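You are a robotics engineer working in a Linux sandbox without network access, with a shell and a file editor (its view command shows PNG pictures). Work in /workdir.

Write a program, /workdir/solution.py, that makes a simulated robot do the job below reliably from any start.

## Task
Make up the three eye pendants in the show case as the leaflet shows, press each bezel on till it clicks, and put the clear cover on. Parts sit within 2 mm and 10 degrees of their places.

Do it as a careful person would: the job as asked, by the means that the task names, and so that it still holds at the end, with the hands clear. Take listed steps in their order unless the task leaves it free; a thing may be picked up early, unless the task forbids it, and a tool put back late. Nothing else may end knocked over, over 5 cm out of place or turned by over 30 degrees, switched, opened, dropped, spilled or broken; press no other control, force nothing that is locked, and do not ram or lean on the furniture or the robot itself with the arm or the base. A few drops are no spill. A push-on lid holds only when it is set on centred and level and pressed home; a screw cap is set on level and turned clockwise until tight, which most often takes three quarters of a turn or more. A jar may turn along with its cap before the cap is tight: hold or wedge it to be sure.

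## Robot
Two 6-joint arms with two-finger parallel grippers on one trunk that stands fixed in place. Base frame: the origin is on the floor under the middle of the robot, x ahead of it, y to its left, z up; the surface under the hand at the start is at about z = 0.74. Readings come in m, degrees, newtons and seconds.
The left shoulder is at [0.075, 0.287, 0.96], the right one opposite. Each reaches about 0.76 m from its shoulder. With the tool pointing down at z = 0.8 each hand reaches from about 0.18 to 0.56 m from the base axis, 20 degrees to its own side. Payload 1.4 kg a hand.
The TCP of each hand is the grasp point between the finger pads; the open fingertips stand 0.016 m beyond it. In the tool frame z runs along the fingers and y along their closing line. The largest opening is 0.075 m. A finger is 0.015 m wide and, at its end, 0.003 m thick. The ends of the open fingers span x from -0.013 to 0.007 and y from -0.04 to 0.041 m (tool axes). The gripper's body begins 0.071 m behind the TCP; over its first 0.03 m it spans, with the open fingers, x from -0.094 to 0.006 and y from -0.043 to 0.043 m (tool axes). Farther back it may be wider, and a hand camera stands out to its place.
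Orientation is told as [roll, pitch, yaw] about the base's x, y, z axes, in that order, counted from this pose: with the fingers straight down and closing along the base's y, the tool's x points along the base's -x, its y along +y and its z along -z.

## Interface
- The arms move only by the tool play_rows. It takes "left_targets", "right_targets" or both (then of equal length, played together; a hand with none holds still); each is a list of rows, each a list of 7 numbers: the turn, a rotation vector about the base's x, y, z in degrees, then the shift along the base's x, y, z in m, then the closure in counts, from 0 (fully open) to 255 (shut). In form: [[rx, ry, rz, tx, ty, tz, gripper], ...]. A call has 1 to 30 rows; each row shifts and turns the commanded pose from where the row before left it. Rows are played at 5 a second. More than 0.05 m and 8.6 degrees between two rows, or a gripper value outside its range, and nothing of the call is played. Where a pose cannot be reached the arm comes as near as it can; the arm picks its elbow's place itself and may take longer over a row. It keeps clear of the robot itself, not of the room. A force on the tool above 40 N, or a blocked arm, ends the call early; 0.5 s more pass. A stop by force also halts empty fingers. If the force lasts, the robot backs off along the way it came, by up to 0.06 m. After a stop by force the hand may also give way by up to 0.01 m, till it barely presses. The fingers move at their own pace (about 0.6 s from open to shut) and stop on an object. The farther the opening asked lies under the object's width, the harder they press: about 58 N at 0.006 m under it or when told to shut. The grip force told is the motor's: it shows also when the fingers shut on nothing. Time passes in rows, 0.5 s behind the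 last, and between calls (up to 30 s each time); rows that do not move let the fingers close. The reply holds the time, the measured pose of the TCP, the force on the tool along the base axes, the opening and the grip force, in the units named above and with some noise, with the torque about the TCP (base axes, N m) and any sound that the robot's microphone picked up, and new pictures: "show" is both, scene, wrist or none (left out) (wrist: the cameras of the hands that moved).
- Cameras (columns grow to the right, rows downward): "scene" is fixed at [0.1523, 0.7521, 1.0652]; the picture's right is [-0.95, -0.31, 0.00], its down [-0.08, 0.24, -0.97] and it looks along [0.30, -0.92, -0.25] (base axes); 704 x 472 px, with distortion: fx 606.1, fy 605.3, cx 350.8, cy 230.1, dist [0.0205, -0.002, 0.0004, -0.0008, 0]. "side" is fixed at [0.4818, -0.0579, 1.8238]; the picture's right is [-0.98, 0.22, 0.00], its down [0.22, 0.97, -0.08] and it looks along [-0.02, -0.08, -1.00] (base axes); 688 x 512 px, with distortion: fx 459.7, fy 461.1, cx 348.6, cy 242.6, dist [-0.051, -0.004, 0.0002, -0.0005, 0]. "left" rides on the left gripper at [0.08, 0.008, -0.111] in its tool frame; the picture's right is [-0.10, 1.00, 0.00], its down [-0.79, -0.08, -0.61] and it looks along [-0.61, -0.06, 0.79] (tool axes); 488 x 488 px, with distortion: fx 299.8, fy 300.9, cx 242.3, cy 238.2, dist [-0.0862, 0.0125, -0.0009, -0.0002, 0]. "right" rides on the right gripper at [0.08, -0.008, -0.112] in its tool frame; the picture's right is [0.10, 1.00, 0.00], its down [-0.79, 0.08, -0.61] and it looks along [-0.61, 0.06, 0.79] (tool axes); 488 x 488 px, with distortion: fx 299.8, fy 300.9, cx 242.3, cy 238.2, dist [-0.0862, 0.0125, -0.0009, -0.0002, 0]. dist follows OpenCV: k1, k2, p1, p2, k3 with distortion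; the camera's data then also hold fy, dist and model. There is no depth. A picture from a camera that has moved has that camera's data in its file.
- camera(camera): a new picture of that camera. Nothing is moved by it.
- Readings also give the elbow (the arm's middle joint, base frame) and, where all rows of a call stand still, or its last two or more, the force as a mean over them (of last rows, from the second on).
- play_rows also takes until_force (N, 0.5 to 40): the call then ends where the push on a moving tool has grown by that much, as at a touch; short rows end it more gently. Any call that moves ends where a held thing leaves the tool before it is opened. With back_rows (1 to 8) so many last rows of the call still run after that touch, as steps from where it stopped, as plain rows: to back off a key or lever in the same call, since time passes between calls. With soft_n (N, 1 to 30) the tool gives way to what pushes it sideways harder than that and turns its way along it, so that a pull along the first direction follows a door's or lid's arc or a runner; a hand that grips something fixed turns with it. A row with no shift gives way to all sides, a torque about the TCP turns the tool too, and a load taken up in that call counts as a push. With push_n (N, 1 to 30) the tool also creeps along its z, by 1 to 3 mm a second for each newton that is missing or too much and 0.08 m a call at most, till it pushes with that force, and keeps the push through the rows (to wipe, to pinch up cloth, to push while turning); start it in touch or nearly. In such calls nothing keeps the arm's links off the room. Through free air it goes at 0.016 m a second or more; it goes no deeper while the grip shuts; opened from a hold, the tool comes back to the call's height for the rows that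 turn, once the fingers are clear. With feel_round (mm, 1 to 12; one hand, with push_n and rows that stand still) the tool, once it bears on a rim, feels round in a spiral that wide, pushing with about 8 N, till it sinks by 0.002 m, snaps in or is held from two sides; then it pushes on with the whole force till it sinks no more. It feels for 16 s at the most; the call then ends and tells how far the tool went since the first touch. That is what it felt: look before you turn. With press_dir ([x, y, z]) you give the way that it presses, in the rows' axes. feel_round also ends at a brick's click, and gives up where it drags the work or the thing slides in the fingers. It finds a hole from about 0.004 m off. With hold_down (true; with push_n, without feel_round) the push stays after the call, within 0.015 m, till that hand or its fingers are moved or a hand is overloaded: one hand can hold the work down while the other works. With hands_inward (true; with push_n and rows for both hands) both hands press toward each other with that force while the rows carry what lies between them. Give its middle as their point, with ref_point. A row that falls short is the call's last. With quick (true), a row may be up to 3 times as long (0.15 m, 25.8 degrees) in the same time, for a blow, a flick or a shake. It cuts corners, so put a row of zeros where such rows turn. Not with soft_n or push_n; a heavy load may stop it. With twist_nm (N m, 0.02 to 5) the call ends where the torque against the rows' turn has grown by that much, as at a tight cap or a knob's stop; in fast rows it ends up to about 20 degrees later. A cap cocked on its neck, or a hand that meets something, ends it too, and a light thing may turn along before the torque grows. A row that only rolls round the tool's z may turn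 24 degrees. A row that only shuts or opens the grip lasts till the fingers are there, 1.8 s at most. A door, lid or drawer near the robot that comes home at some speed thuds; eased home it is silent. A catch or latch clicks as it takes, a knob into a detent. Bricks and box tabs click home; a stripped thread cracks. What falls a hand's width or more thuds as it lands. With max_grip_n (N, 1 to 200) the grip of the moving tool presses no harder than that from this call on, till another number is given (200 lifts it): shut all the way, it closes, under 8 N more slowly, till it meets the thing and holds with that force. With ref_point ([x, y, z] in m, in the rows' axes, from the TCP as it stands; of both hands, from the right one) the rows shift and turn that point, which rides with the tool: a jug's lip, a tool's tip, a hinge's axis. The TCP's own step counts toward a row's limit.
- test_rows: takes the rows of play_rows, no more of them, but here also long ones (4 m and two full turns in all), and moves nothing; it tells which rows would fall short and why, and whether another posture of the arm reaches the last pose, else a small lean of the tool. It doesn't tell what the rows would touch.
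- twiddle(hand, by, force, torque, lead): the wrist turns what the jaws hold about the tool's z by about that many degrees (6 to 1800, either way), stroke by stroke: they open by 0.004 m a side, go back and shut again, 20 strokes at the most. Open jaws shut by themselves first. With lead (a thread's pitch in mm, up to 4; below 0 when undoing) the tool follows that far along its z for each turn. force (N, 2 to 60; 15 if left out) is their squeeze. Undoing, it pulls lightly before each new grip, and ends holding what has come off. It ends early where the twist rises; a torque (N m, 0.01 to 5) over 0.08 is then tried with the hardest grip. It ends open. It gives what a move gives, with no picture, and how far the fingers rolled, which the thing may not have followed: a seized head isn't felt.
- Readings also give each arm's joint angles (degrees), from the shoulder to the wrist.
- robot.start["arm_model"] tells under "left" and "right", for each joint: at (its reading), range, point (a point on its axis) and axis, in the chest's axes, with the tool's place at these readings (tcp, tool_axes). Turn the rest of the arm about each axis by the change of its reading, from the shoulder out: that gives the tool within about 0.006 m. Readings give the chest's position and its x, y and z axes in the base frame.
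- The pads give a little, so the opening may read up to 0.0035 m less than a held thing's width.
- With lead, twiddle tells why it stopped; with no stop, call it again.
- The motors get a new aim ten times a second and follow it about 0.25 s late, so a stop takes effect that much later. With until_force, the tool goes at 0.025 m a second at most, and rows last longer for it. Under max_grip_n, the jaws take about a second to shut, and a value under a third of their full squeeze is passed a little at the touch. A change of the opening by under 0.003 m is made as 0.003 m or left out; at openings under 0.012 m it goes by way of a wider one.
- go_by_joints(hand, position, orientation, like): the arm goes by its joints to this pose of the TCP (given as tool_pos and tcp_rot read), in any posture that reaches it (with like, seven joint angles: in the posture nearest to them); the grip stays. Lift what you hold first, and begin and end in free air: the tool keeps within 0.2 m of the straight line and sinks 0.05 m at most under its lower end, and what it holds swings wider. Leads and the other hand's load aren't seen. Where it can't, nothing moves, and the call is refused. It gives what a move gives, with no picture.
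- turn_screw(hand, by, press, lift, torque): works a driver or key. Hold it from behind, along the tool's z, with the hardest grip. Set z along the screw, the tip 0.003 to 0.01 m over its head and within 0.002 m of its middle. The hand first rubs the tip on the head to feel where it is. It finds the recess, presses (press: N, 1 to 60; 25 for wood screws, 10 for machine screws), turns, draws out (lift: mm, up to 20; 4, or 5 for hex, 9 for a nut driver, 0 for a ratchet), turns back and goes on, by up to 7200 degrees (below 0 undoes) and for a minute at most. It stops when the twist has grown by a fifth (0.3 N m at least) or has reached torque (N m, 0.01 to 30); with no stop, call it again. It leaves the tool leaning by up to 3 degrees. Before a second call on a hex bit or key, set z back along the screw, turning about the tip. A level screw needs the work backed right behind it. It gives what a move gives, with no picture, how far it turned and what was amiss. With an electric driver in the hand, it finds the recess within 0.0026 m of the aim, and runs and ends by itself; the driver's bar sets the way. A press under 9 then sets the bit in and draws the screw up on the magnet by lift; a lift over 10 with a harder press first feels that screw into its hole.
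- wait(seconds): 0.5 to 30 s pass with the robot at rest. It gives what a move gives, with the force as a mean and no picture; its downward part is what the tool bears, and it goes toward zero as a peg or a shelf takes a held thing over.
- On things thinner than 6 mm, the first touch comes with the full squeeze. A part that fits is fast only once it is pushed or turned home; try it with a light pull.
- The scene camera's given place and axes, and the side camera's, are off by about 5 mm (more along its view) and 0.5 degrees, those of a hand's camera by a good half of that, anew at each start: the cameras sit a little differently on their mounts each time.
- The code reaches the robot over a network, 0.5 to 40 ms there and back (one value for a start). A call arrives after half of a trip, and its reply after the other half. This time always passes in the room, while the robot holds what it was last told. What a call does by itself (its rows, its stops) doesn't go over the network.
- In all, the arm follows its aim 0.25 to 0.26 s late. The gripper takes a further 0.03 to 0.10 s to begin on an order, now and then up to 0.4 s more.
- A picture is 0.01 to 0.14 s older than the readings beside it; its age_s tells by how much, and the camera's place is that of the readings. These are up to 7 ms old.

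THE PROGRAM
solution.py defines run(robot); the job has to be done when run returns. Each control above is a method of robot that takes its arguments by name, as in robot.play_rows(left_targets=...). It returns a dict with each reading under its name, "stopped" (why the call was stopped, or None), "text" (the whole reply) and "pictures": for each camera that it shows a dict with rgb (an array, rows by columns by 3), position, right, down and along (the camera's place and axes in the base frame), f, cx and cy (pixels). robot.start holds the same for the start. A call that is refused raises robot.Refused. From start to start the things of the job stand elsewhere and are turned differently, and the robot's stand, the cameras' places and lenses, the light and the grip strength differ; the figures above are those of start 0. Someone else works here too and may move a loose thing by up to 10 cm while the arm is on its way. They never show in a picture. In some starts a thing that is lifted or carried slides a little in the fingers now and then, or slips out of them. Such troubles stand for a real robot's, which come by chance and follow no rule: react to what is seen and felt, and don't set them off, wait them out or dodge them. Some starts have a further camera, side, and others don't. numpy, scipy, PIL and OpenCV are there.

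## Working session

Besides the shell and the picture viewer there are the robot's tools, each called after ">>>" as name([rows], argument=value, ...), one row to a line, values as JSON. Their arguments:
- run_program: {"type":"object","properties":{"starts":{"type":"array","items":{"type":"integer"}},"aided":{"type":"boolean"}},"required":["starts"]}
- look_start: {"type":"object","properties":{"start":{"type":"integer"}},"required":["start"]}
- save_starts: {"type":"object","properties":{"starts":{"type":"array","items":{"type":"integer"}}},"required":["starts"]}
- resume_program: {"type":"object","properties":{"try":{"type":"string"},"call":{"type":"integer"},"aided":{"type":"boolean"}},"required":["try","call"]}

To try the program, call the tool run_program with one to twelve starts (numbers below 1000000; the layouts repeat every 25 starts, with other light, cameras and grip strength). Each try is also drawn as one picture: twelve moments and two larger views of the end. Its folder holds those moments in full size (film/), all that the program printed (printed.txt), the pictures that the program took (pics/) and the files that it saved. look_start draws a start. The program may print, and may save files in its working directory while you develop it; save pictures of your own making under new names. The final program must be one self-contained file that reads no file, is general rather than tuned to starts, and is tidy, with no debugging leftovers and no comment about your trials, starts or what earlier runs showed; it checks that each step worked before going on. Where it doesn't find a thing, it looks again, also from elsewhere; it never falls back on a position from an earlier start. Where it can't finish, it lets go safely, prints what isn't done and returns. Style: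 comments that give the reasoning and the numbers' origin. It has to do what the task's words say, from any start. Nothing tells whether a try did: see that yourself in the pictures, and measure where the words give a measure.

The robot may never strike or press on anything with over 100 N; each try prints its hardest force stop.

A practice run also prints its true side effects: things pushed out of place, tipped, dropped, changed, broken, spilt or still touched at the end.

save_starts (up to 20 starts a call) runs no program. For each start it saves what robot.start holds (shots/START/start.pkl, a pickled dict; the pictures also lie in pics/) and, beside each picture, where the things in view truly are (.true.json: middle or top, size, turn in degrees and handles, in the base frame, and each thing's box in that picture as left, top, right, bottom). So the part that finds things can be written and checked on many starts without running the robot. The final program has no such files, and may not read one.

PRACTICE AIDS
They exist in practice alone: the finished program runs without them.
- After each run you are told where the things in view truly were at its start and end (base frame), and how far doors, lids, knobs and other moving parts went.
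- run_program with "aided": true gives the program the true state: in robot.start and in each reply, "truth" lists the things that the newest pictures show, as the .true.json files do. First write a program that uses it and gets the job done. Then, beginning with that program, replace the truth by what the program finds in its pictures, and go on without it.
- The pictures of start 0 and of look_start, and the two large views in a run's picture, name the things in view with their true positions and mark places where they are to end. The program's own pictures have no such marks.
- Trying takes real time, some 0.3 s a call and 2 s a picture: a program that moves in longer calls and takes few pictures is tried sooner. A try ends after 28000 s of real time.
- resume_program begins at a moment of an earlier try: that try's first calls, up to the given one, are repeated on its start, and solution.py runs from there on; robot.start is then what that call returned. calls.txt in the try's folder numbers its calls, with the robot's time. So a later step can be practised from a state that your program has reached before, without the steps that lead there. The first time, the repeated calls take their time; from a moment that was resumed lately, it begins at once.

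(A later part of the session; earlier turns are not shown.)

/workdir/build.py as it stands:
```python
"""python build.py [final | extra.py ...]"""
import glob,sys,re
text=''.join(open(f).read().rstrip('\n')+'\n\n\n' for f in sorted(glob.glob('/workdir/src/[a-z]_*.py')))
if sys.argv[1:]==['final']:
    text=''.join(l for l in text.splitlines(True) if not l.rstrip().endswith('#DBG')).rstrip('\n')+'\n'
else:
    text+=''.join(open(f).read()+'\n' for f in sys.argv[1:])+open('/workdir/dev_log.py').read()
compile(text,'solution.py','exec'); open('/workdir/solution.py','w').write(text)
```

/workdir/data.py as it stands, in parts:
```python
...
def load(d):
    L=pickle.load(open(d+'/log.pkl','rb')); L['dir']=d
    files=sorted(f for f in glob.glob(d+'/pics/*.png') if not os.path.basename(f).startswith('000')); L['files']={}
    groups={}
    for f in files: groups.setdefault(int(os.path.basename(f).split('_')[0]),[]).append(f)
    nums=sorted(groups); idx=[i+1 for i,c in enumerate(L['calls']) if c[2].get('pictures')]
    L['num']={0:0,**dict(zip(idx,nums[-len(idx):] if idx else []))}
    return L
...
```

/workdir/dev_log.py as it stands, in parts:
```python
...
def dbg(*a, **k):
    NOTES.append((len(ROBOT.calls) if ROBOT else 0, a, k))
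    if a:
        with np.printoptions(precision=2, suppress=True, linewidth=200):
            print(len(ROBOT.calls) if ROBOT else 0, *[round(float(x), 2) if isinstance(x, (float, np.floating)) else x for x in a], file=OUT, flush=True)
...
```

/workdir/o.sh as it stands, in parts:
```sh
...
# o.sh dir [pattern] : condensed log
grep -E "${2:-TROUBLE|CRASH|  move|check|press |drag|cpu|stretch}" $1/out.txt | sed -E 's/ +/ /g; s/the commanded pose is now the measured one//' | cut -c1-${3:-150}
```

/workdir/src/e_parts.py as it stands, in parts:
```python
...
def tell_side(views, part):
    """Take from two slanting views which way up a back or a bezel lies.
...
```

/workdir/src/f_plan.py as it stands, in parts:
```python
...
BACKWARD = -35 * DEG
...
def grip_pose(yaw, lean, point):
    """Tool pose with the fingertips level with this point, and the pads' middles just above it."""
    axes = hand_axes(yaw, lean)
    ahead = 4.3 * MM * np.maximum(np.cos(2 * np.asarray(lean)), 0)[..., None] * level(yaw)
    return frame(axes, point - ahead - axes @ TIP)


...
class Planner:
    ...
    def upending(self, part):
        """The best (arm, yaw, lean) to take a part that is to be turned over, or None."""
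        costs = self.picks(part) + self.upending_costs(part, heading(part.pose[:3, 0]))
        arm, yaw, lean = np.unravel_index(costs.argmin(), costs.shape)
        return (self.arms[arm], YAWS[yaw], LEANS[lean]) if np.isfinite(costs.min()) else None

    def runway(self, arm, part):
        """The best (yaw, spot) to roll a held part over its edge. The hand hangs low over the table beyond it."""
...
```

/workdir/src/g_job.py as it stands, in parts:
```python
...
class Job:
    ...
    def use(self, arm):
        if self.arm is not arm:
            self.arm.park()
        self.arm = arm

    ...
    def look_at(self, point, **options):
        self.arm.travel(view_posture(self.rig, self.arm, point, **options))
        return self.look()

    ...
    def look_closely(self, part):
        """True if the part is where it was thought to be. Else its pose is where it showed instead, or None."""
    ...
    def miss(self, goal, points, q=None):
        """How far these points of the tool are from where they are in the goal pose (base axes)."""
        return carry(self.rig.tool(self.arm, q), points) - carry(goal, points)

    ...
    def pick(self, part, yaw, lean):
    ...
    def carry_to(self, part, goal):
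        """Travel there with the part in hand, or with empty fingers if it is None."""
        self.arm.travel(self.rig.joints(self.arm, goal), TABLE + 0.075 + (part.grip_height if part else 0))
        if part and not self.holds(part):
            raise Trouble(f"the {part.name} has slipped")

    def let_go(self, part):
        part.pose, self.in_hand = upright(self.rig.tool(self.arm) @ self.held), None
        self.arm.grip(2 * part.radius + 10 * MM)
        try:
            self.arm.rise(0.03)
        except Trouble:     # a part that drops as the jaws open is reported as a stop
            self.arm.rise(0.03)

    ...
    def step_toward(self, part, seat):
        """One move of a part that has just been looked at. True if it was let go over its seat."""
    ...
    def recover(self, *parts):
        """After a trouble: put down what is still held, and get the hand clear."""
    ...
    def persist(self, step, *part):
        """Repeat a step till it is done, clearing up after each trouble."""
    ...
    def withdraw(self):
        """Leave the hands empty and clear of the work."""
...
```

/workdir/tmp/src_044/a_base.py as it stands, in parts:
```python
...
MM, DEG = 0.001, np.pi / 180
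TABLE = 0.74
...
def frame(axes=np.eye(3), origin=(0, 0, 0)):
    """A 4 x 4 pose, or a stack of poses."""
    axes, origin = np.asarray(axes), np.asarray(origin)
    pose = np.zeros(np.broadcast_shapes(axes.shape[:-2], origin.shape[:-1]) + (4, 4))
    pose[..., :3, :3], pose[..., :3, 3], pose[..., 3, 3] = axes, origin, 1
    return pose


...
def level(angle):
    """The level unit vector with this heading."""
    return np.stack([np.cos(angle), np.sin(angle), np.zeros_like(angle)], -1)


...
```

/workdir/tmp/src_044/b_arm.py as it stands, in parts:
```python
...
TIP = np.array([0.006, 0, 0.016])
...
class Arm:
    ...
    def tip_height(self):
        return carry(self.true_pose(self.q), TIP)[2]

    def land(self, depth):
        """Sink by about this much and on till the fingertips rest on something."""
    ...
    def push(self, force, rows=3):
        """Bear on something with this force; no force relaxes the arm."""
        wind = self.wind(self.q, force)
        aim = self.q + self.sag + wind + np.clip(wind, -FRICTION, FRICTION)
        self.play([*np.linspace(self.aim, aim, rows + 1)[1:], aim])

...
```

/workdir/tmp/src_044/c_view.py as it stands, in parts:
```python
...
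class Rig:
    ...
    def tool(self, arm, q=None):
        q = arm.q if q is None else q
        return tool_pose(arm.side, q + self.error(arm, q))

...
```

>>> run_program(starts=[251,256,262,263], aided=true)

```text
start 251: the program ran to its end; ended at 1832 s after 1171 calls; force stops 0; side effects: none; picture: runs/051_start251/film.png
truly, at the start (base frame, m): show case middle [0.563, -0.002, 0.755], turned -88.0 degrees; locket back middle [0.363, -0.213, 0.744], turned 84.0 degrees; locket eye middle [0.588, 0.269, 0.746], turned -84.0 degrees; locket back middle [0.599, -0.244, 0.744], turned 87.0 degrees; locket eye middle [0.452, 0.138, 0.746], turned -128.0 degrees; locket back middle [0.461, 0.021, 0.744], turned -108.0 degrees; locket eye middle [0.37, 0.068, 0.746], turned 81.0 degrees; case cover middle [0.643, 0.373, 0.766], turned -20.0 degrees; snap bezel middle [0.511, -0.159, 0.745], turned 132.0 degrees; snap bezel middle [0.481, -0.241, 0.745], turned 22.0 degrees; snap bezel middle [0.385, -0.086, 0.745], turned 148.0 degrees; drying board middle [0.46, 0.285, 0.747], turned -90.0 degrees
truly, at the end (base frame, m): show case middle [0.563, -0.002, 0.755], turned -88.0 degrees; locket back middle [0.363, -0.213, 0.744], turned 84.0 degrees; locket eye middle [0.378, 0.468, 0.746], turned -107.0 degrees; locket back middle [0.358, 0.298, 0.744], turned 50.0 degrees; locket eye middle [0.406, -0.301, 0.746], turned -133.0 degrees; locket back middle [0.461, 0.021, 0.744], turned -108.0 degrees; locket eye middle [0.38, 0.166, 0.746], turned 88.0 degrees; case cover middle [0.643, 0.373, 0.766], turned -20.0 degrees; snap bezel middle [0.333, 0.047, 0.745], turned -150.0 degrees; snap bezel middle [0.47, -0.267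, 0.745], turned 66.0 degrees; snap bezel middle [0.347, 0.062, 0.751], turned -115.0 degrees; drying board middle [0.46, 0.285, 0.747], turned -90.0 degrees; clay horn middle [0.45, 0.53, 0.76], turned -90.0 degrees; clay horn middle [0.508, 0.53, 0.76], turned -90.0 degrees; clay horn middle [0.566, 0.53, 0.76], turned -90.0 degrees; dragon eye middle [0.45, 0.655, 0.75], turned -65.0 degrees
Trying again, because the gold bezel is nowhere to be seen.
Trying again, because the gold bezel is nowhere to be seen.
Trying again, because the gold bezel is nowhere to be seen.
GAVE UP the gold bezel is nowhere to be seen
Trying again, because the black bezel is not where it was.
Trying again, because the black bezel is not where it was.
Trying again, because the black bezel is not where it was.
Trying again, because the black bezel is not where it was.
Trying again, because the black bezel is not where it was.
Trying again, because the black bezel is not where it was.
Trying again, because the black bezel is not where it was.
Trying again, because the black bezel is nowhere to be seen.
Trying again, because the black bezel is not where it was.
Trying again, because the black bezel is not where it was.
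GAVE UP the black bezel is not where it was

start 256: the program ran to its end; ended at 2570 s after 1705 calls; force stops 0; side effects: none; picture: runs/051_start256/film.png
truly, at the start (base frame, m): show case middle [0.546, -0.124, 0.755], turned 34.0 degrees; locket back middle [0.593, -0.257, 0.744], turned 93.0 degrees; locket eye middle [0.4, 0.105, 0.746], turned 176.0 degrees; locket back middle [0.337, -0.43, 0.744], turned -168.0 degrees; locket eye middle [0.394, 0.212, 0.746], turned -58.0 degrees; locket back middle [0.378, -0.035, 0.744], turned -149.0 degrees; locket eye middle [0.414, 0.268, 0.746], turned 0.0 degrees; case cover middle [0.579, 0.082, 0.766], turned 123.0 degrees; snap bezel middle [0.422, -0.361, 0.745], turned 150.0 degrees; snap bezel middle [0.381, -0.134, 0.745], turned 126.0 degrees; snap bezel middle [0.572, -0.368, 0.745], turned 99.0 degrees; drying board middle [0.46, 0.185, 0.747], turned -90.0 degrees; clay horn middle [0.45, 0.43, 0.76], turned -90.0 degrees; clay horn middle [0.508, 0.43, 0.76], turned -90.0 degrees
truly, at the end (base frame, m): show case middle [0.546, -0.124, 0.755], turned 34.0 degrees; locket back middle [0.593, -0.257, 0.744], turned 93.0 degrees; locket eye middle [0.386, -0.292, 0.746], turned -63.0 degrees; locket back middle [0.336, -0.433, 0.744], turned -168.0 degrees; locket eye middle [0.409, 0.389, 0.746], turned -149.0 degrees; locket back middle [0.378, -0.035, 0.744], turned -149.0 degrees; locket eye middle [0.362, 0.156, 0.746], turned 115.0 degrees; case cover middle [0.579, 0.082, 0.766], turned 123.0 degrees; snap bezel middle [0.43, -0.383, 0.745], turned 162.0 degrees; snap bezel middle [0.52, 0.346, 0.76], turned -177.0 degrees; snap bezel middle [0.335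, -0.145, 0.745], turned 127.0 degrees; clay horn middle [0.446, 0.434, 0.76], turned -81.0 degrees; clay horn middle [0.508, 0.43, 0.76], turned -90.0 degrees; drying board middle [0.456, 0.184, 0.747], turned -88.0 degrees; dragon eye middle [0.45, 0.555, 0.75], turned -65.0 degrees; clay horn middle [0.566, 0.43, 0.76], turned -90.0 degrees
GAVE UP the green eye does not go into its place
Trying again, because the silver bezel is not where it was.
Trying again, because the silver bezel is not where it was.
Trying again, because the silver bezel is not where it was.
Trying again, because the silver bezel is not where it was.
Trying again, because the jaws shut to 38 mm, which is not the silver bezel.
Trying again, because the silver bezel is not where it was.
Trying again, because the silver bezel is not where it was.
Trying again, because the silver bezel is not where it was.
Trying again, because the silver bezel is not where it was.
Trying again, because the silver bezel is not where it was.
Trying again, because the silver bezel is not where it was.
Trying again, because the jaws shut to 38 mm, which is not the silver bezel.
Trying again, because the silver bezel is not where it was.
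GAVE UP the silver bezel is not where it was

start 262: the program ran to its end; ended at 1563 s after 1039 calls; force stops 0; side effects: none; picture: runs/051_start262/film.png
truly, at the start (base frame, m): show case middle [0.506, 0.008, 0.755], turned 11.0 degrees; locket back middle [0.476, -0.406, 0.744], turned 162.0 degrees; locket eye middle [0.56, 0.114, 0.746], turned -157.0 degrees; locket back middle [0.515, -0.279, 0.744], turned 180.0 degrees; locket eye middle [0.468, 0.304, 0.746], turned 75.0 degrees; locket back middle [0.381, -0.342, 0.744], turned -118.0 degrees; locket eye middle [0.372, 0.114, 0.746], turned -68.0 degrees; case cover middle [0.606, 0.276, 0.766], turned -83.0 degrees; snap bezel middle [0.558, -0.109, 0.745], turned -36.0 degrees; snap bezel middle [0.425, -0.238, 0.745], turned -174.0 degrees; snap bezel middle [0.556, -0.2, 0.745], turned -30.0 degrees; drying board middle [0.46, 0.185, 0.747], turned -90.0 degrees; clay horn middle [0.45, 0.43, 0.76], turned -90.0 degrees; clay horn middle [0.508, 0.43, 0.76], turned -90.0 degrees; clay horn middle [0.566, 0.43, 0.76], turned -90.0 degrees; clay horn middle [0.624, 0.43, 0.76], turned -90.0 degrees
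truly, at the end (base frame, m): show case middle [0.506, 0.008, 0.755], turned 11.0 degrees; locket back middle [0.476, -0.406, 0.744], turned 162.0 degrees; locket eye middle [0.357, 0.394, 0.746], turned -83.0 degrees; locket back middle [0.481, -0.157, 0.744], turned 146.0 degrees; locket eye middle [0.355, 0.296, 0.746], turned -170.0 degrees; locket back middle [0.381, -0.342, 0.744], turned -118.0 degrees; locket eye middle [0.397, -0.138, 0.746], turned -45.0 degrees; case cover middle [0.606, 0.276, 0.766], turned -83.0 degrees; snap bezel middle [0.35, 0.051, 0.76], turned 54.0 degrees; snap bezel middle [0.428, -0.236, 0.745], turned -173.0 degrees; snap bezel middle [0.527, -0.096, 0.76], turned -168.0 degrees; clay horn middle [0.45, 0.43, 0.76], turned -90.0 degrees; clay horn middle [0.508, 0.43, 0.76], turned -90.0 degrees; drying board middle [0.46, 0.185, 0.747], turned -90.0 degrees; dragon eye middle [0.45, 0.555, 0.75], turned -65.0 degrees; clay horn middle [0.566, 0.43, 0.76], turned -90.0 degrees
Trying again, because the right arm was stopped: out of reach.
Trying again, because the right arm was stopped: stopped in row 27 (right hand): the held thing left the tool; the commanded pose is now the measured one.
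Trying again, because the gold bezel is nowhere to be seen.
Trying again, because the gold bezel is nowhere to be seen.
Trying again, because the gold bezel is nowhere to be seen.
GAVE UP the gold bezel is nowhere to be seen
Trying again, because the black bezel is nowhere to be seen.
Trying again, because the black bezel is nowhere to be seen.
Trying again, because the black bezel is nowhere to be seen.
GAVE UP the black bezel is nowhere to be seen
Trying again, because the right arm was stopped: stopped in row 3 (right hand): the held thing left the tool; the commanded pose is now the measured one.

start 263: the program ran to its end; ended at 852 s after 547 calls; force stops 0; side effects: none; picture: runs/051_start263/film.png
truly, at the start (base frame, m): show case middle [0.471, -0.042, 0.755], turned 178.0 degrees; locket back middle [0.629, -0.209, 0.744], turned -42.0 degrees; locket eye middle [0.424, 0.118, 0.746], turned 63.0 degrees; locket back middle [0.419, -0.331, 0.744], turned -77.0 degrees; locket eye middle [0.507, 0.07, 0.746], turned -136.0 degrees; locket back middle [0.626, 0.09, 0.744], turned -127.0 degrees; locket eye middle [0.629, 0.015, 0.746], turned 102.0 degrees; case cover middle [0.657, 0.231, 0.766], turned 83.0 degrees; snap bezel middle [0.448, -0.251, 0.745], turned 180.0 degrees; snap bezel middle [0.69, -0.028, 0.745], turned -1.0 degrees; snap bezel middle [0.383, -0.157, 0.745], turned -32.0 degrees; drying board middle [0.51, 0.235, 0.747], turned -90.0 degrees
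truly, at the end (base frame, m): show case middle [0.471, -0.042, 0.755], turned 178.0 degrees; locket back middle [0.629, -0.209, 0.744], turned -42.0 degrees; locket eye middle [0.371, 0.337, 0.746], turned -153.0 degrees; locket back middle [0.419, -0.331, 0.744], turned -77.0 degrees; locket eye middle [0.362, 0.207, 0.746], turned 175.0 degrees; locket back middle [0.626, 0.09, 0.744], turned -127.0 degrees; locket eye middle [0.359, 0.417, 0.746], turned 157.0 degrees; case cover middle [0.657, 0.231, 0.766], turned 83.0 degrees; snap bezel middle [0.447, -0.232, 0.745], turned -23.0 degrees; snap bezel middle [0.69, -0.028, 0.745], turned -1.0 degrees; snap bezel middle [0.429, 0.414, 0.745], turned -145.0 degrees; clay horn middle [0.5, 0.48, 0.76], turned -90.0 degrees; drying board middle [0.51, 0.235, 0.747], turned -90.0 degrees; clay horn middle [0.558, 0.48, 0.76], turned -90.0 degrees; dragon eye middle [0.5, 0.605, 0.75], turned -65.0 degrees; clay horn middle [0.616, 0.48, 0.76], turned -90.0 degrees
```

```bash
cd /workdir; for s in 251 256 262 263; do echo == $s; grep -E "FLIP|upend|on edge|rolls|STATE|runway|GAVEUP" runs/051_start$s/out.txt | sed -E 's/ +/ /g; s/\[ /[/g; s/ \]/]/g; s/[][]//g' | awk '/FLIP/{printf "\n%s %s %s U>D", $1,$3,$4; next} /upend/{printf "\n%s %s %s D>U", $1,$3,$4; next} /runway/{printf " y%d",$7; next} /on edge/{printf " e%d", $4; next} /STATE/{printf " =%s", $5; next} /GAVEUP/{printf " GAVEUP"; next} {printf " %d/%d",$4,$7}' | head -24; echo; done
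```

```text
== 251
 =up
57 green eye U>D y70 e11 4/10 14/6 19/5 =down
81 green eye D>U y80 e10 3/7 10/7 18/6 =up =up
108 blue eye U>D y320 e9 3/8 13/4 19/4 =down
136 blue eye D>U y320 e7 3/5 8/5 17/4 27/3 =up =up
170 orange eye U>D y140 e15 6/12 14/9 20/7 =down
194 orange eye D>U y140 e8 1/7 3/7 7/7 14/7 22/7 =down
229 orange eye D>U y290 e9 4/7 9/6 15/5 26/5 =up =up
265 gold bezel U>D y140 e18 1/8 3/7 9/7 18/7 =down
299 gold bezel D>U y140 e19 1/7 4/7 11/7 21/7 GAVEUP =up
527 silver bezel U>D y300 e14 6/9 19/3 =down
557 silver bezel D>U y300 e18 9/4 14/3 21/2 =down
588 silver bezel D>U y300 e15 7/7 15/3 23/2 =up =up
624 black bezel U>D y260 e37 10/18 25/10 =up
669 black bezel U>D =up
718 black bezel U>D =up
741 black bezel U>D =up
836 black bezel U>D =up
859 black bezel U>D =up
903 black bezel U>D =up
926 black bezel U>D =up
1048 black bezel U>D =up
1071 black bezel U>D GAVEUP =up
1078 silver back U>D y330 e13 6/10 16/5 22/4 =down =down

== 256
 =up
57 green eye U>D y120 e12 0/10 3/9 6/9 11/7 13/7 16/6 20/5 =down
87 green eye D>U y120 e7 0/5 0/5 0/5 1/5 1/5 3/5 6/5 =down
123 green eye D>U y120 e7 0/6 0/6 1/5 2/5 5/5 8/5 11/5 =down
159 green eye D>U y120 e7 0/6 0/6 0/6 1/6 2/6 4/6 6/5 =down
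194 green eye D>U y120 e7 0/6 0/6 1/6 1/6 2/6 4/6 6/6 =down
231 green eye D>U y120 e7 0/6 0/6 1/6 3/6 5/6 8/6 10/6 =down
267 green eye D>U y120 e7 0/6 0/6 0/6 1/6 2/6 4/6 6/6 =down
307 green eye D>U y120 e7 0/6 0/6 0/6 1/6 2/6 3/6 5/5 =down
360 green eye D>U y120 e7 0/6 0/6 0/6 1/6 1/5 2/6 3/5 =down
397 green eye D>U y120 e7 0/6 0/6 1/6 2/6 3/6 4/6 7/5 =down
433 green eye D>U y120 e7 0/6 0/6 0/6 0/6 0/6 1/6 2/5 =down
469 green eye D>U y120 e7 0/6 0/6 0/6 0/6 0/6 1/6 3/5 =down
523 green eye D>U y120 e7 0/6 0/6 0/6 0/6 1/6 1/5 2/6 GAVEUP =up
583 blue eye U>D y80 e9 3/7 8/6 18/3 =down
608 blue eye D>U y80 e6 2/5 7/3 12/3 20/3 =down
635 blue eye D>U y80 e6 3/4 7/3 11/3 19/3 =down
661 blue eye D>U y80 e7 3/5 8/3 14/3 25/3 =down
692 blue eye D>U y80 e7 4/4 8/3 14/3 25/2 =down
719 blue eye D>U y80 e7 1/6 8/4 14/3 21/3 =down
751 blue eye D>U y60 e24 7/2 12/1 17/0 26/0 =down
776 blue eye D>U y60 e25 10/2 15/1 23/1 =down
800 blue eye D>U y60 e24 8/2 13/1 19/0 =down
824 blue eye D>U y60 e25 9/4 13/3 20/3 =down

== 262
 =up
57 green eye U>D y80 e13 2/12 8/12 17/8 22/7 =down
83 green eye D>U y80 e10 1/9 6/9 13/8 20/7 =up =up
116 blue eye U>D y270 e14 0/13 4/12 9/11 18/7 =down
141 blue eye D>U y270 e9 0/8 3/8 6/7 9/7 13/7 20/7 =down
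175 blue eye D>U y270 e9 0/8 3/7 6/7 10/7 15/7 23/7 =down
209 blue eye D>U y270 e9 1/8 2/7 5/7 8/7 13/7 20/7 =down
241 blue eye D>U y270 e11 1/10 5/10 10/9 19/7 =up =up
286 orange eye U>D y330 e9 2/8 13/3 18/3 =down
312 orange eye D>U y330 e7 2/5 6/5 14/3 20/3 =up =up
347 gold bezel U>D y160 e21 11/9 =up
380 gold bezel U>D y140 e20 5/8 8/7 14/8 24/7 GAVEUP =up
639 silver bezel U>D y60 e19 3/12 11/8 18/5 =down
673 silver bezel D>U y60 e17 6/10 15/5 22/4 =up =up
713 black bezel U>D y280 e14 1/2 4/2 11/1 18/1 GAVEUP =up
973 silver back U>D y290 e14 7/8 12/5 18/3 =down
1005 silver back D>U y290 e14 7/11 16/7 =up
== 263
 =up
57 green eye U>D y140 e14 5/10 14/6 18/6 =down
83 green eye D>U y50 e11 5/8 10/7 18/5 =up =up
117 blue eye U>D y300 e11 4/10 12/7 19/6 =down
141 blue eye D>U y300 e10 2/8 8/7 14/6 22/6 =up =up
175 orange eye U>D y70 e11 3/9 12/6 20/6 =down
200 orange eye D>U y70 e11 4/9 14/6 18/6 =up =up
229 gold bezel U>D y300 e17 8/7 11/6 17/6 25/6 =down
262 gold bezel D>U y300 e17 4/7 8/6 15/6 24/5 =down
294 gold bezel D>U y300 e17 7/7 12/6 19/5 =down
325 gold bezel D>U y300 e17 5/11 12/6 20/6 =up =up
359   U>D =up
365 black bezel U>D y90 e16 7/5 10/5 17/5 24/4 =down
399 black bezel D>U y90 e17 6/6 11/5 18/5 =down
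436 black bezel D>U y90 e15 2/5 6/5 12/5 19/5 =down
469 black bezel D>U y90 e17 3/6 8/5 16/5 28/4 =down
507 black bezel D>U y90 e20 9/12 18/5 =up =up
546   U>D
```

```bash
cd /workdir && cat > e23.py <<'E'
def run(robot):
    "practice: compare grip and down force for the roll"
    job = Job(robot); job.persist(job.survey)
    SETS = [(5, 5), (9, 5), (9, 9), (16, 9), (25, 12)]; count = int(abs(robot.start['left_tool_pos'][0]) * 1e4)
    def roll(part, grip, down):
        arm = job.arm
        yaw, spot = job.planner.runway(arm, part); dbg('runway', yaw / DEG)
        job.trying = arm, spot, yaw, BACKWARD
        job.carry_to(part, grip_pose(yaw, BACKWARD, spot + (part.radius + 0.02) * Z))
        arm.land(0.02)
        dbg('edge', (arm.tip_height() - TABLE) * 1e3)
        arm.grip(0, grip)
        start = job.rig.tool(arm)
        for force in range(2, 14):
            arm.push(force * level(yaw) - down * Z, rows=2)
            dbg('rolls', force, job.miss(start, TIP) @ level(yaw) * 1e3, (arm.tip_height() - TABLE) * 1e3)
            if job.miss(start, TIP) @ level(yaw) > 20 * MM: break
        arm.push(0 * Z); job.let_go(part)
        part.pose, part.overturned, part.tumbled = frame(origin=spot + part.radius * level(yaw)), False, True
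    for k in (6, 3, 8, 4, 7, 5):
        part = job.parts[k]
        for n in range(6):
            try:
                if not job.look_closely(part) and (part.pose is None or not job.look_closely(part)): dbg('STATE', part.name, 'lost'); break
                if part.perched: job.step_toward(part, None); continue
                if part.tumbled and part.kind != 'eye':
                    tell_side([job.look_at(part.grip_point, swing=swing * DEG, lean=25 * DEG) for swing in (40, -40)], part); job.look_closely(part)
                dbg('STATE', part.name, 'down' if part.overturned else 'up')
                if n == 5: break
                grip = job.planner.upending(part)
                if not grip: job.step_toward(part, None); continue
                count += 1; P = SETS[count % 5]
                job.use(grip[0]); job.pick(part, *grip[1:]); dbg('FLIP', part.name, 'down' if part.overturned else 'up', *P); roll(part, *P)
            except Trouble as t:
                dbg('trouble', str(t))
                try: job.recover(part)
                except Trouble: pass
                if part.pose is None: break
    job.withdraw()
E
cat > t103.py <<'E'
import sys,glob,pickle
R=[]
for d in sorted(glob.glob('runs/%s_start*'%sys.argv[1])):
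    try: N=pickle.load(open(d+'/log.pkl','rb'))['notes']
    except Exception: continue
    cur=None
    for n,a,k in N:
        if not a: continue
        if a[0]=='FLIP': cur=dict(key=(a[1].split()[1],)+tuple(a[3:]),was=a[2],s='%s %d %s'%(d[-3:],n,a[2][0]),res='?'); R.append(cur)
        elif cur and a[0]=='runway': cur['s']+=' y%d'%a[1]
        elif cur and a[0]=='edge': cur['s']+=' e%d'%a[1]
        elif cur and a[0]=='rolls': cur['s']+=' %d/%d'%(a[2],a[3])
        elif cur and a[0]=='trouble': cur['s']+=' T'
        elif cur and a[0]=='STATE': cur['res']='LOST' if a[2]=='lost' else 'ok' if a[2]!=cur['was'] else 'NO'; cur=None
for key in sorted({r['key'] for r in R}):
    rs=[r for r in R if r['key']==key]; print(key,' '.join(r['was'][0]+':'+r['res'] for r in sorted(rs,key=lambda r:r['was'])))
    if sys.argv[2:]:
        for r in rs:
            if r['res']!='ok': print('     ',r['res'],r['s'][:110])
E
python build.py e23.py
```

```text
(no output)
```

>>> run_program(starts=[251,256,262,263], aided=true)

```text
start 251: the program ran to its end; ended at 1133 s after 745 calls; force stops 0; side effects: none; picture: runs/052_start251/film.png
truly, at the start (base frame, m): show case middle [0.563, -0.002, 0.755], turned -88.0 degrees; locket back middle [0.363, -0.213, 0.744], turned 84.0 degrees; locket eye middle [0.588, 0.269, 0.746], turned -84.0 degrees; locket back middle [0.599, -0.244, 0.744], turned 87.0 degrees; locket eye middle [0.452, 0.138, 0.746], turned -128.0 degrees; locket back middle [0.461, 0.021, 0.744], turned -108.0 degrees; locket eye middle [0.37, 0.068, 0.746], turned 81.0 degrees; case cover middle [0.643, 0.373, 0.766], turned -20.0 degrees; snap bezel middle [0.511, -0.159, 0.745], turned 132.0 degrees; snap bezel middle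 [0.481, -0.241, 0.745], turned 22.0 degrees; snap bezel middle [0.385, -0.086, 0.745], turned 148.0 degrees; drying board middle [0.46, 0.285, 0.747], turned -90.0 degrees
truly, at the end (base frame, m): show case middle [0.563, -0.002, 0.755], turned -88.0 degrees; locket back middle [0.363, -0.213, 0.744], turned 84.0 degrees; locket eye middle [0.366, 0.44, 0.746], turned 52.0 degrees; locket back middle [0.599, -0.244, 0.744], turned 87.0 degrees; locket eye middle [0.443, 0.438, 0.746], turned 46.0 degrees; locket back middle [0.461, 0.021, 0.744], turned -108.0 degrees; locket eye middle [0.37, 0.068, 0.746], turned 81.0 degrees; case cover middle [0.643, 0.373, 0.766], turned -20.0 degrees; snap bezel middle [0.39, -0.293, 0.745], turned 145.0 degrees; snap bezel middle [0.359, 0.26, 0.751], turned -5.0 degrees; snap bezel middle [0.34, 0.248, 0.745], turned 164.0 degrees; drying board middle [0.46, 0.285, 0.747], turned -90.0 degrees; clay horn middle [0.432, 0.527, 0.76], turned -85.0 degrees; clay horn middle [0.508, 0.53, 0.76], turned -90.0 degrees; clay horn middle [0.566, 0.53, 0.76], turned -90.0 degrees; clay horn middle [0.624, 0.53, 0.76], turned -90.0 degrees
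CRASH                                  ~~~~~~~~~^^^^^^^
TypeError: 'NoneType' object is not subscriptable

start 256: the program ran to its end; ended at 1463 s after 945 calls; force stops 1, the hardest at 48 N; side effects: none; picture: runs/052_start256/film.png
truly, at the start (base frame, m): show case middle [0.546, -0.124, 0.755], turned 34.0 degrees; locket back middle [0.593, -0.257, 0.744], turned 93.0 degrees; locket eye middle [0.4, 0.105, 0.746], turned 176.0 degrees; locket back middle [0.337, -0.43, 0.744], turned -168.0 degrees; locket eye middle [0.394, 0.212, 0.746], turned -58.0 degrees; locket back middle [0.378, -0.035, 0.744], turned -149.0 degrees; locket eye middle [0.414, 0.268, 0.746], turned 0.0 degrees; case cover middle [0.579, 0.082, 0.766], turned 123.0 degrees; snap bezel middle [0.422, -0.361, 0.745], turned 150.0 degrees; snap bezel middle [0.381, -0.134, 0.745], turned 126.0 degrees; snap bezel middle [0.572, -0.368, 0.745], turned 99.0 degrees; drying board middle [0.46, 0.185, 0.747], turned -90.0 degrees; clay horn middle [0.45, 0.43, 0.76], turned -90.0 degrees; clay horn middle [0.508, 0.43, 0.76], turned -90.0 degrees
truly, at the end (base frame, m):

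start 262: the program ran to its end; ended at 1279 s after 834 calls; force stops 0; side effects: none; picture: runs/052_start262/film.png
truly, at the start (base frame, m): show case middle [0.506, 0.008, 0.755], turned 11.0 degrees; locket back middle [0.476, -0.406, 0.744], turned 162.0 degrees; locket eye middle [0.56, 0.114, 0.746], turned -157.0 degrees; locket back middle [0.515, -0.279, 0.744], turned 180.0 degrees; locket eye middle [0.468, 0.304, 0.746], turned 75.0 degrees; locket back middle [0.381, -0.342, 0.744], turned -118.0 degrees; locket eye middle [0.372, 0.114, 0.746], turned -68.0 degrees; case cover middle [0.606, 0.276, 0.766], turned -83.0 degrees; snap bezel middle [0.558, -0.109, 0.745], turned -36.0 degrees; snap bezel middle [0.425, -0.238, 0.745], turned -174.0 degrees; snap bezel middle [0.556, -0.2, 0.745], turned -30.0 degrees; drying board middle [0.46, 0.185, 0.747], turned -90.0 degrees; clay horn middle [0.45, 0.43, 0.76], turned -90.0 degrees; clay horn middle [0.508, 0.43, 0.76], turned -90.0 degrees; clay horn middle [0.566, 0.43, 0.76], turned -90.0 degrees; clay horn middle [0.624, 0.43, 0.76], turned -90.0 degrees
truly, at the end (base frame, m):

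start 263: the program ran to its end; ended at 1469 s after 956 calls; force stops 0; side effects: none; picture: runs/052_start263/film.png
truly, at the start (base frame, m): show case middle [0.471, -0.042, 0.755], turned 178.0 degrees; locket back middle [0.629, -0.209, 0.744], turned -42.0 degrees; locket eye middle [0.424, 0.118, 0.746], turned 63.0 degrees; locket back middle [0.419, -0.331, 0.744], turned -77.0 degrees; locket eye middle [0.507, 0.07, 0.746], turned -136.0 degrees; locket back middle [0.626, 0.09, 0.744], turned -127.0 degrees; locket eye middle [0.629, 0.015, 0.746], turned 102.0 degrees; case cover middle [0.657, 0.231, 0.766], turned 83.0 degrees; snap bezel middle [0.448, -0.251, 0.745], turned 180.0 degrees; snap bezel middle [0.69, -0.028, 0.745], turned -1.0 degrees; snap bezel middle [0.383, -0.157, 0.745], turned -32.0 degrees; drying board middle [0.51, 0.235, 0.747], turned -90.0 degrees
truly, at the end (base frame, m): show case middle [0.471, -0.042, 0.755], turned 178.0 degrees; locket back middle [0.629, -0.209, 0.744], turned -42.0 degrees; locket eye middle [0.346, 0.313, 0.746], turned -9.0 degrees; locket back middle [0.419, -0.331, 0.744], turned -77.0 degrees; locket eye middle [0.359, 0.418, 0.746], turned 88.0 degrees; locket back middle [0.626, 0.09, 0.744], turned -127.0 degrees; locket eye middle [0.421, 0.429, 0.746], turned -86.0 degrees; case cover middle [0.657, 0.231, 0.766], turned 83.0 degrees; snap bezel middle [0.445, -0.234, 0.745], turned -140.0 degrees; snap bezel middle [0.341, -0.221, 0.745], turned 55.0 degrees; snap bezel middle [0.362, 0.213, 0.745], turned 104.0 degrees; clay horn middle [0.5, 0.48, 0.76], turned -90.0 degrees; drying board middle [0.51, 0.235, 0.747], turned -90.0 degrees; clay horn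 middle [0.558, 0.48, 0.76], turned -90.0 degrees; dragon eye middle [0.5, 0.605, 0.75], turned -65.0 degrees; clay horn middle [0.616, 0.48, 0.76], turned -90.0 degrees
```

```bash
cd /workdir && python t103.py 052 v
```

```text
('bezel', 5, 5) d:ok d:ok d:NO d:ok d:ok u:ok u:ok u:ok u:NO
      NO 256 770 u y100 e14 1/12 4/12 7/11 17/7 27/4
      NO 263 166 d y300 e18 4/13 11/8 18/6 24/6
('bezel', 9, 5) d:NO d:ok d:ok u:NO u:ok u:ok u:NO u:ok u:ok
      NO 251 102 d y320 e13 2/12 6/12 11/12 18/12 25/12
      NO 251 713 u y270 e14 2/12 4/12 7/12 13/11 23/10
      NO 256 620 u y320 e14 2/13 7/11 22/6
('bezel', 9, 9) d:ok d:ok d:ok d:ok u:LOST u:NO u:ok u:ok u:NO
      LOST 251 449 u y270 e14 4/11 10/6 11/6 14/5 18/5 25/5
      NO 256 657 u y100 e12 3/10 3/9 4/9 5/9 8/9 20/4
      NO 263 685 u y90 e23 3/19 9/14 22/5 T
('bezel', 16, 9) d:ok d:ok u:ok u:LOST u:ok u:NO u:ok u:ok u:LOST u:NO
      LOST 256 132 u y320 e21 0/18 1/17 1/17 3/17 6/17 10/17 20/15
      NO 256 696 u y100 e15 3/13 3/13 4/13 7/12 9/11 14/11 26/5
      LOST 262 656 u y59 e19 2/16 2/15 3/15 4/15 8/14 11/14 29/4
      NO 263 721 u y110 e14 3/13 3/13 4/12 5/12 7/12 10/11 14/11 22/10
('bezel', 25, 12) d:ok d:ok d:NO u:ok u:NO u:ok u:ok u:ok
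      NO 256 731 u y100 e16 2/13 3/13 5/12 8/11 11/11 25/3
      NO 262 405 d y280 e16 3/11 4/11 5/11 6/11 7/11 9/10 12/10 17/9 22/9
('eye', 5, 5) d:NO d:NO d:NO d:NO d:ok d:ok d:ok d:NO d:ok d:ok u:ok
      NO 251 543 d y100 e10 5/6 6/6 8/6 14/5 20/5
      NO 256 261 d y59 e7 2/7 4/6 8/6 13/6 21/6
      NO 256 585 d y310 e8 3/7 3/7 3/7 4/7 7/7 15/7 26/7
      NO 256 925 d y270 e6 2/5 3/5 3/5 5/5 9/5 14/5 19/4 27/5
      NO 263 308 d y50 e10 1/9 6/7 11/7 17/6 24/6
('eye', 9, 5) d:NO d:NO d:NO u:ok u:ok u:ok u:ok u:ok u:ok u:ok
      NO 251 266 d y80 e9 1/9 6/7 10/6 13/6 19/6 28/5
      NO 251 570 d y100 e11 6/5 8/5 11/4 17/5 25/4
      NO 263 340 d y50 e10 2/9 9/6 13/6 22/6
('eye', 9, 9) d:NO d:NO d:ok d:NO d:NO d:ok d:ok d:NO u:ok
      NO 251 293 d y80 e10 2/8 4/8 9/6 11/6 15/5 21/5
      NO 251 595 d y100 e12 8/3 9/3 9/3 10/3 11/3 12/3 17/3 24/3
      NO 256 832 d y270 e6 2/4 3/4 3/4 4/4 4/4 6/4 9/4 11/4 17/5 24/4
      NO 262 341 d y70 e12 2/10 3/10 5/10 8/9 11/9 16/9 21/9
      NO 263 853 d y90 e7 2/5 3/5 4/5 5/5 11/4 17/4 24/4
('eye', 16, 9) d:NO d:NO d:NO d:NO u:ok u:ok u:ok u:ok u:ok
      NO 251 321 d y80 e10 2/7 4/7 6/7 8/7 13/7 18/7 24/7
      NO 256 863 d y270 e6 2/4 3/4 3/4 4/4 4/4 6/4 8/4 11/4 16/4 23/4
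      NO 263 564 d y70 e10 2/8 3/7 5/7 8/7 11/6 15/7 21/7
      NO 263 882 d y90 e8 2/6 3/6 4/6 4/6 8/6 15/6 22/5
('eye', 25, 12) d:NO d:NO d:NO d:NO d:NO d:NO d:NO d:NO u:ok u:ok u:ok
      NO 251 349 d y80 e9 2/6 3/6 4/6 6/6 7/7 10/6 13/7 19/7 27/7
      NO 251 513 d y90 e8 3/4 5/4 5/4 8/4 10/4 14/4 19/4 24/4
      NO 256 894 d y270 e7 2/5 3/4 3/4 4/4 5/4 6/4 9/4 12/4 18/4 23/4
      NO 262 257 d y70 e11 2/8 3/8 5/8 7/8 8/8 10/8 14/8 19/8 26/8
      NO 262 537 d y90 e11 2/8 2/8 3/8 4/8 6/8 9/8 13/8 18/8 26/8
      NO 263 274 d y50 e10 3/7 4/6 4/6 6/6 8/6 11/5 15/6 21/6
      NO 263 591 d y70 e10 2/8 3/7 5/7 7/7 8/7 12/7 16/7 21/7
      NO 263 910 d y90 e9 3/7 4/7 4/7 4/7 5/7 8/7 13/6 18/7 25/7
```

```bash
cd /workdir; python - <<'E'
import pickle,numpy as np
np.set_printoptions(precision=3,suppress=True)
L=pickle.load(open('runs/052_start256/log.pkl','rb'))
for n,(name,k,r) in enumerate(L['calls'],1):
    if r.get('stopped'): print(n,name,str(r['stopped'])[:150],[ (s,np.array(r[s+'_tool_pos']),r[s+'_tcp_rot'],r[s+'_wrist_force']) for s in('left','right') if s+'_targets' in k])
E
grep -n "trouble" runs/052_start256/out.txt | cut -c1-160; grep -E "runway" runs/052_start251/out.txt | grep "\[" | cut -c1-70 | sed -E 's/ +/ /g' | tr '\n' ';'
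```

```text
533 play_rows stopped in row 23 (right hand): the force on the tool passed its limit at 48 N (the readings are from after the stop); the commanded pose is now the m [('right', array([0.259, 0.042, 0.746]), [-1.7, -40.2, 62.4], [-0.4, -0.9, 3.1])]
120:206 trouble the jaws shut to 40 mm, which is not the green eye
130:219 trouble the jaws shut to 39 mm, which is not the green eye
317:513 trouble the right arm was stopped: out of reach
328:533 trouble the right arm was stopped: stopped in row 23 (right hand): the force on the tool passed its limit at 48 N (the readings are from after the stop)
68 runway 8.79 [ 0.37 -0.28 0.74] 320.0;102 runway 8.8 [ 0.37 -0.28 0.74] 320.0;136 runway 8.79 [ 0.37 -0.28 0.74] 320.0;170 runway 8.79 [ 0.37 -0.28 0.74] 320.0;203 runway 8.79 [ 0.37 -0.28 0.74] 320.0;241 runway 2.05 [0.37 0.36 0.74] 70.0;266 runway 2.01 [0.37 0.44 0.74] 80.0;293 runway 2.0 [0.37 0.44 0.74] 80.0;321 runway 2.0 [0.37 0.44 0.74] 80.0;349 runway 2.0 [0.37 0.44 0.74] 80.0;383 runway 2.33 [ 0.37 -0.16 0.74] 90.0;414 runway 2.33 [ 0.37 -0.16 0.74] 90.0;449 runway 3.01 [0.37 0.28 0.74] 270.0;483 runway 2.33 [ 0.37 -0.16 0.74] 90.0;513 runway 2.33 [ 0.37 -0.16 0.74] 90.0;543 runway 2.83 [0.45 0.44 0.74] 100.0;570 runway 2.82 [0.45 0.44 0.74] 100.0;595 runway 2.82 [0.45 0.44 0.74] 100.0;646 runway 2.22 [ 0.37 -0.12 0.74] 330.0;681 runway 2.22 [ 0.37 -0.12 0.74] 330.0;713 runway 3.01 [0.37 0.28 0.74] 270.0;
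```

```bash
cd /workdir && ./s.sh 052_start256 484 540 "plan|   case"; sed -n '/    def travel/,/    def sink/p' src/b_arm.py; sed -n '/    def play/,/    def travel/p' src/b_arm.py; python - <<'E'
import pickle,numpy as np
np.set_printoptions(precision=3,suppress=True,linewidth=200)
L=pickle.load(open('runs/052_start256/log.pkl','rb'))
for n in range(529,537):
    name,k,r=L['calls'][n-1]
    if 'time' in r: print(n,name,len(k.get('right_targets',[])),np.array(r['right_tool_pos']),r['right_tcp_rot'],r['right_joint angles'],r['right_wrist_force'],r['right_gripper_width'])
E
```

```text
486 track 0.88 1 [-0.54 4.48 6.]
487 aim 0 [-1.57 -2.22] 13.5 first
488 aim 1 [-0.19 -0.57] 14.98 wrist
491 track 0.94 1 [-1.54 -2.3 0.31]
491 straddle [-3.29 -0.59 0.] -1.51 2.07 [-1.4 -4.9 5.1]
493 aim 0 [-0.34 -1.6] 12.37 first
496 track 0.92 1 [-2.75 -4.93 1.7]
496 straddle [0.22 -0.63 0.] -1.6 2.17 [-2.5 -3.3 5.1]
497 gripped 29.0 25.9
499 in hand 0.64 1 [0.51 -0.6 -0. -0.12 0.22 0.16] 29.0
499 FLIP blue eye down 9 9
499 runway 4.07 [0.37 0.08 0.74] 160.0
499 runway 160.0
502 edge 8.89
504 rolls 2 2.53 6.98
505 rolls 3 3.52 7.05
506 rolls 4 3.9 6.94
507 rolls 5 4.01 7.0
508 rolls 6 4.26 6.99
509 rolls 7 4.78 7.23
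510 rolls 8 6.88 7.09
511 rolls 9 9.98 6.96
512 rolls 10 16.17 6.52
513 trouble the right arm was stopped: out of reach
516 aim 0 [-46.7 -3.67] 0.91 first
517 aim 1 [-46.29 -3.74] 0.86 all
518 aim 2 [-46.32 -3.57] 0.94 all
519 aim 3 [-46.33 -3.58] 0.84 all
520 aim 4 [-46.3 -3.61] 0.77 all
521 aim 5 [-46.21 -3.68] 0.67 all
522 aim 6 [-46.19 -3.6] 0.62 all
530 perch 1.39 -1.5 1.0 0.99 0.96
530 examine blue eye 0.99 1 [301.45 83.83 740.33] 0.0
530 STATE blue eye up
533 trouble the right arm was stopped: stopped in row 23 (right hand): the force on the tool passed its limit at 48 N (the re
538 perch 1.51 4.58 1.0 1.0 0.96
538 examine blue eye 1.0 1 [302.05 87.78 745.38] 0.0
538 STATE blue eye up
    def travel(self, goal, floor=TABLE + 0.075):
        """Up, across and down to a posture. The default floor clears the cover's knob by 2 cm."""
        up, down = self.upward(self.q, floor), self.upward(goal, floor)
        corners = [(up or [self.q])[-1], (down or [goal])[-1]]
        if abs(goal[0] - self.q[0]) > 8 * DEG:
            corners[1:1] = map(self.drawn_in, corners)
        across = [q for a, b in zip(corners, corners[1:]) if np.abs(b - a).max() > 1e-6
                  for q in np.linspace(a, b, int(np.abs(b - a).max() / (6 * DEG)) + 2)[1:]]
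        for q in across[:-1]:
            while self.lowest(q) < floor - 0.008:
                q[1] -= 0.5 * DEG
            while span(self.true_pose(q))[0] < self.lane[0] - 0.004:
                q[0] += 0.5 * DEG
        path = [*up, *across, *down[-2::-1]]
        self.follow(path + [goal] if down or not path else path)

    def rise(self, height):
        """Straight up, slowly at first."""
        self.follow([self.raised(self.q, share * height) for share in (0.2, 0.5, 1)])

    def posture(self, bearing, reach, height, lean, swing=0):
        """Joint angles with the tool this far out; a positive bearing or swing is toward the other arm."""
        origin = SHOULDER * [1, self.side, 0] + reach * level(-self.side * bearing) + height * Z
        axes = hand_axes(-self.side * (bearing + swing), lean)
        return np.clip(solve_joints(self.side, frame(axes, origin)), LOWEST, HIGHEST)

    def park(self):
        """Out of the other arm's way: 10 degrees outward, or as far as the lane has room for the hand."""
        room = np.abs(self.lane).max() - SHOULDER[1] - 0.072
        self.travel(self.posture(-min(room / 0.3, 10 * DEG), 0.26, 1, 0))

    def lever(self, q):
        """How far the fingertips sink for a radian of the shoulder joint."""
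        return -jacobian(self.side, q, TIP)[5, 1]

    def sink(self, depth):
    def play(self, aims, **options):
        rows = [row for aim in aims for row in self.rows_to(aim)]
        for first in range(0, len(rows), 30):
            reply = self.robot.play_rows(**{f"{self.name}_targets": rows[first:first + 30]}, **options)
            self.read(reply)
            self.snaps += any(word in str(reply.get("heard")) for word in ("snap", "click"))
            if reply["stopped"] or "out of reach" in reply["text"]:
                self.aim = self.q.copy()        # the rest of the rows is lost
                raise Trouble(f"the {self.name} arm was stopped: {reply['stopped'] or 'out of reach'}")

    def follow(self, path, learn=0.6):
        """Go through these joint angles, and rest in the middle of the friction band.

        This share of the miss at the end corrects the band's middle; it is 0 where the hand touches something.
        """
        path = np.array([self.q, *path])
        way = np.clip(np.diff(path, axis=0) / (0.3 * DEG), -1, 1)
        aims = path[1:] + self.sag + way * FRICTION
        self.play([*aims, aims[-1], path[-1] + self.sag])
        self.sag += learn * np.clip(path[-1] - self.q, -DEG, DEG) * np.abs(way[-1])

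    def raised(self, q, height):
        """The posture with the tool this much higher, or the nearest that the joints allow."""
        return self.shifted(q, height * Z)

    def shifted(self, q, shift):
        pose = frame(origin=shift) @ tool_pose(self.side, q)
        return np.clip(solve_joints(self.side, pose), LOWEST, HIGHEST)

    def lowest(self, q):
        return carry(self.true_pose(q), hand_outline(self.opening))[:, 2].min()

    def drawn_in(self, q):
        """The posture with the fingertips near enough to swing clear of the leaflets at the back."""
        out = (carry(self.true_pose(q), TIP) - SHOULDER * [1, self.side, 1]) * [1, 1, 0]
        return self.shifted(q, out * min(0, 0.58 / norm(out) - 1))

    def upward(self, q, floor):
        """A path straight up from a posture till all of the hand is above the floor."""
        short = floor - self.lowest(q)
        steps = int(np.ceil(short / 0.02))
        return [self.raised(q, short * (k + 1) / steps) for k in range(steps)]

    def travel(self, goal, floor=TABLE + 0.075):
529 play_rows 0 [ 0.272 -0.352  0.946] [1.6, -6.2, -5.8] [-14.1, -7.4, 0.0, 118.5, 63.0, 87.5, -8.2] [-1.0, 0.1, -0.5] 0.0401
531 play_rows 0 [ 0.272 -0.352  0.946] [1.6, -6.2, -5.8] [-14.1, -7.4, 0.0, 118.5, 63.0, 87.5, -8.3] [-0.9, 1.1, -0.7] 0.0401
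532 play_rows 1 [ 0.272 -0.352  0.946] [1.6, -6.2, -5.8] [-14.0, -7.4, 0.0, 118.5, 63.0, 87.6, -8.2] [-0.6, 0.3, 0.6] 0.0441
533 play_rows 24 [0.259 0.042 0.746] [-1.7, -40.2, 62.4] [60.0, 32.3, 0.0, 134.8, -27.2, 90.2, -1.8] [-0.4, -0.9, 3.1] 0.0441
534 play_rows 4 [0.26  0.043 0.746] [-1.4, -37.3, 62.1] [60.0, 32.3, 0.0, 131.9, -21.5, 90.1, -1.6] [-8.2, -19.0, 29.2] 0.0439
535 play_rows 5 [0.26  0.043 0.756] [-0.8, -32.7, 61.1] [59.9, 31.1, 0.0, 126.8, -10.6, 90.2, -0.9] [0.7, 0.3, 0.5] 0.0441
536 play_rows 1 [0.261 0.043 0.756] [-0.9, -32.7, 61.0] [59.9, 31.1, 0.0, 126.8, -10.6, 90.4, -0.9] [-0.8, 1.0, 0.1] 0.075
```

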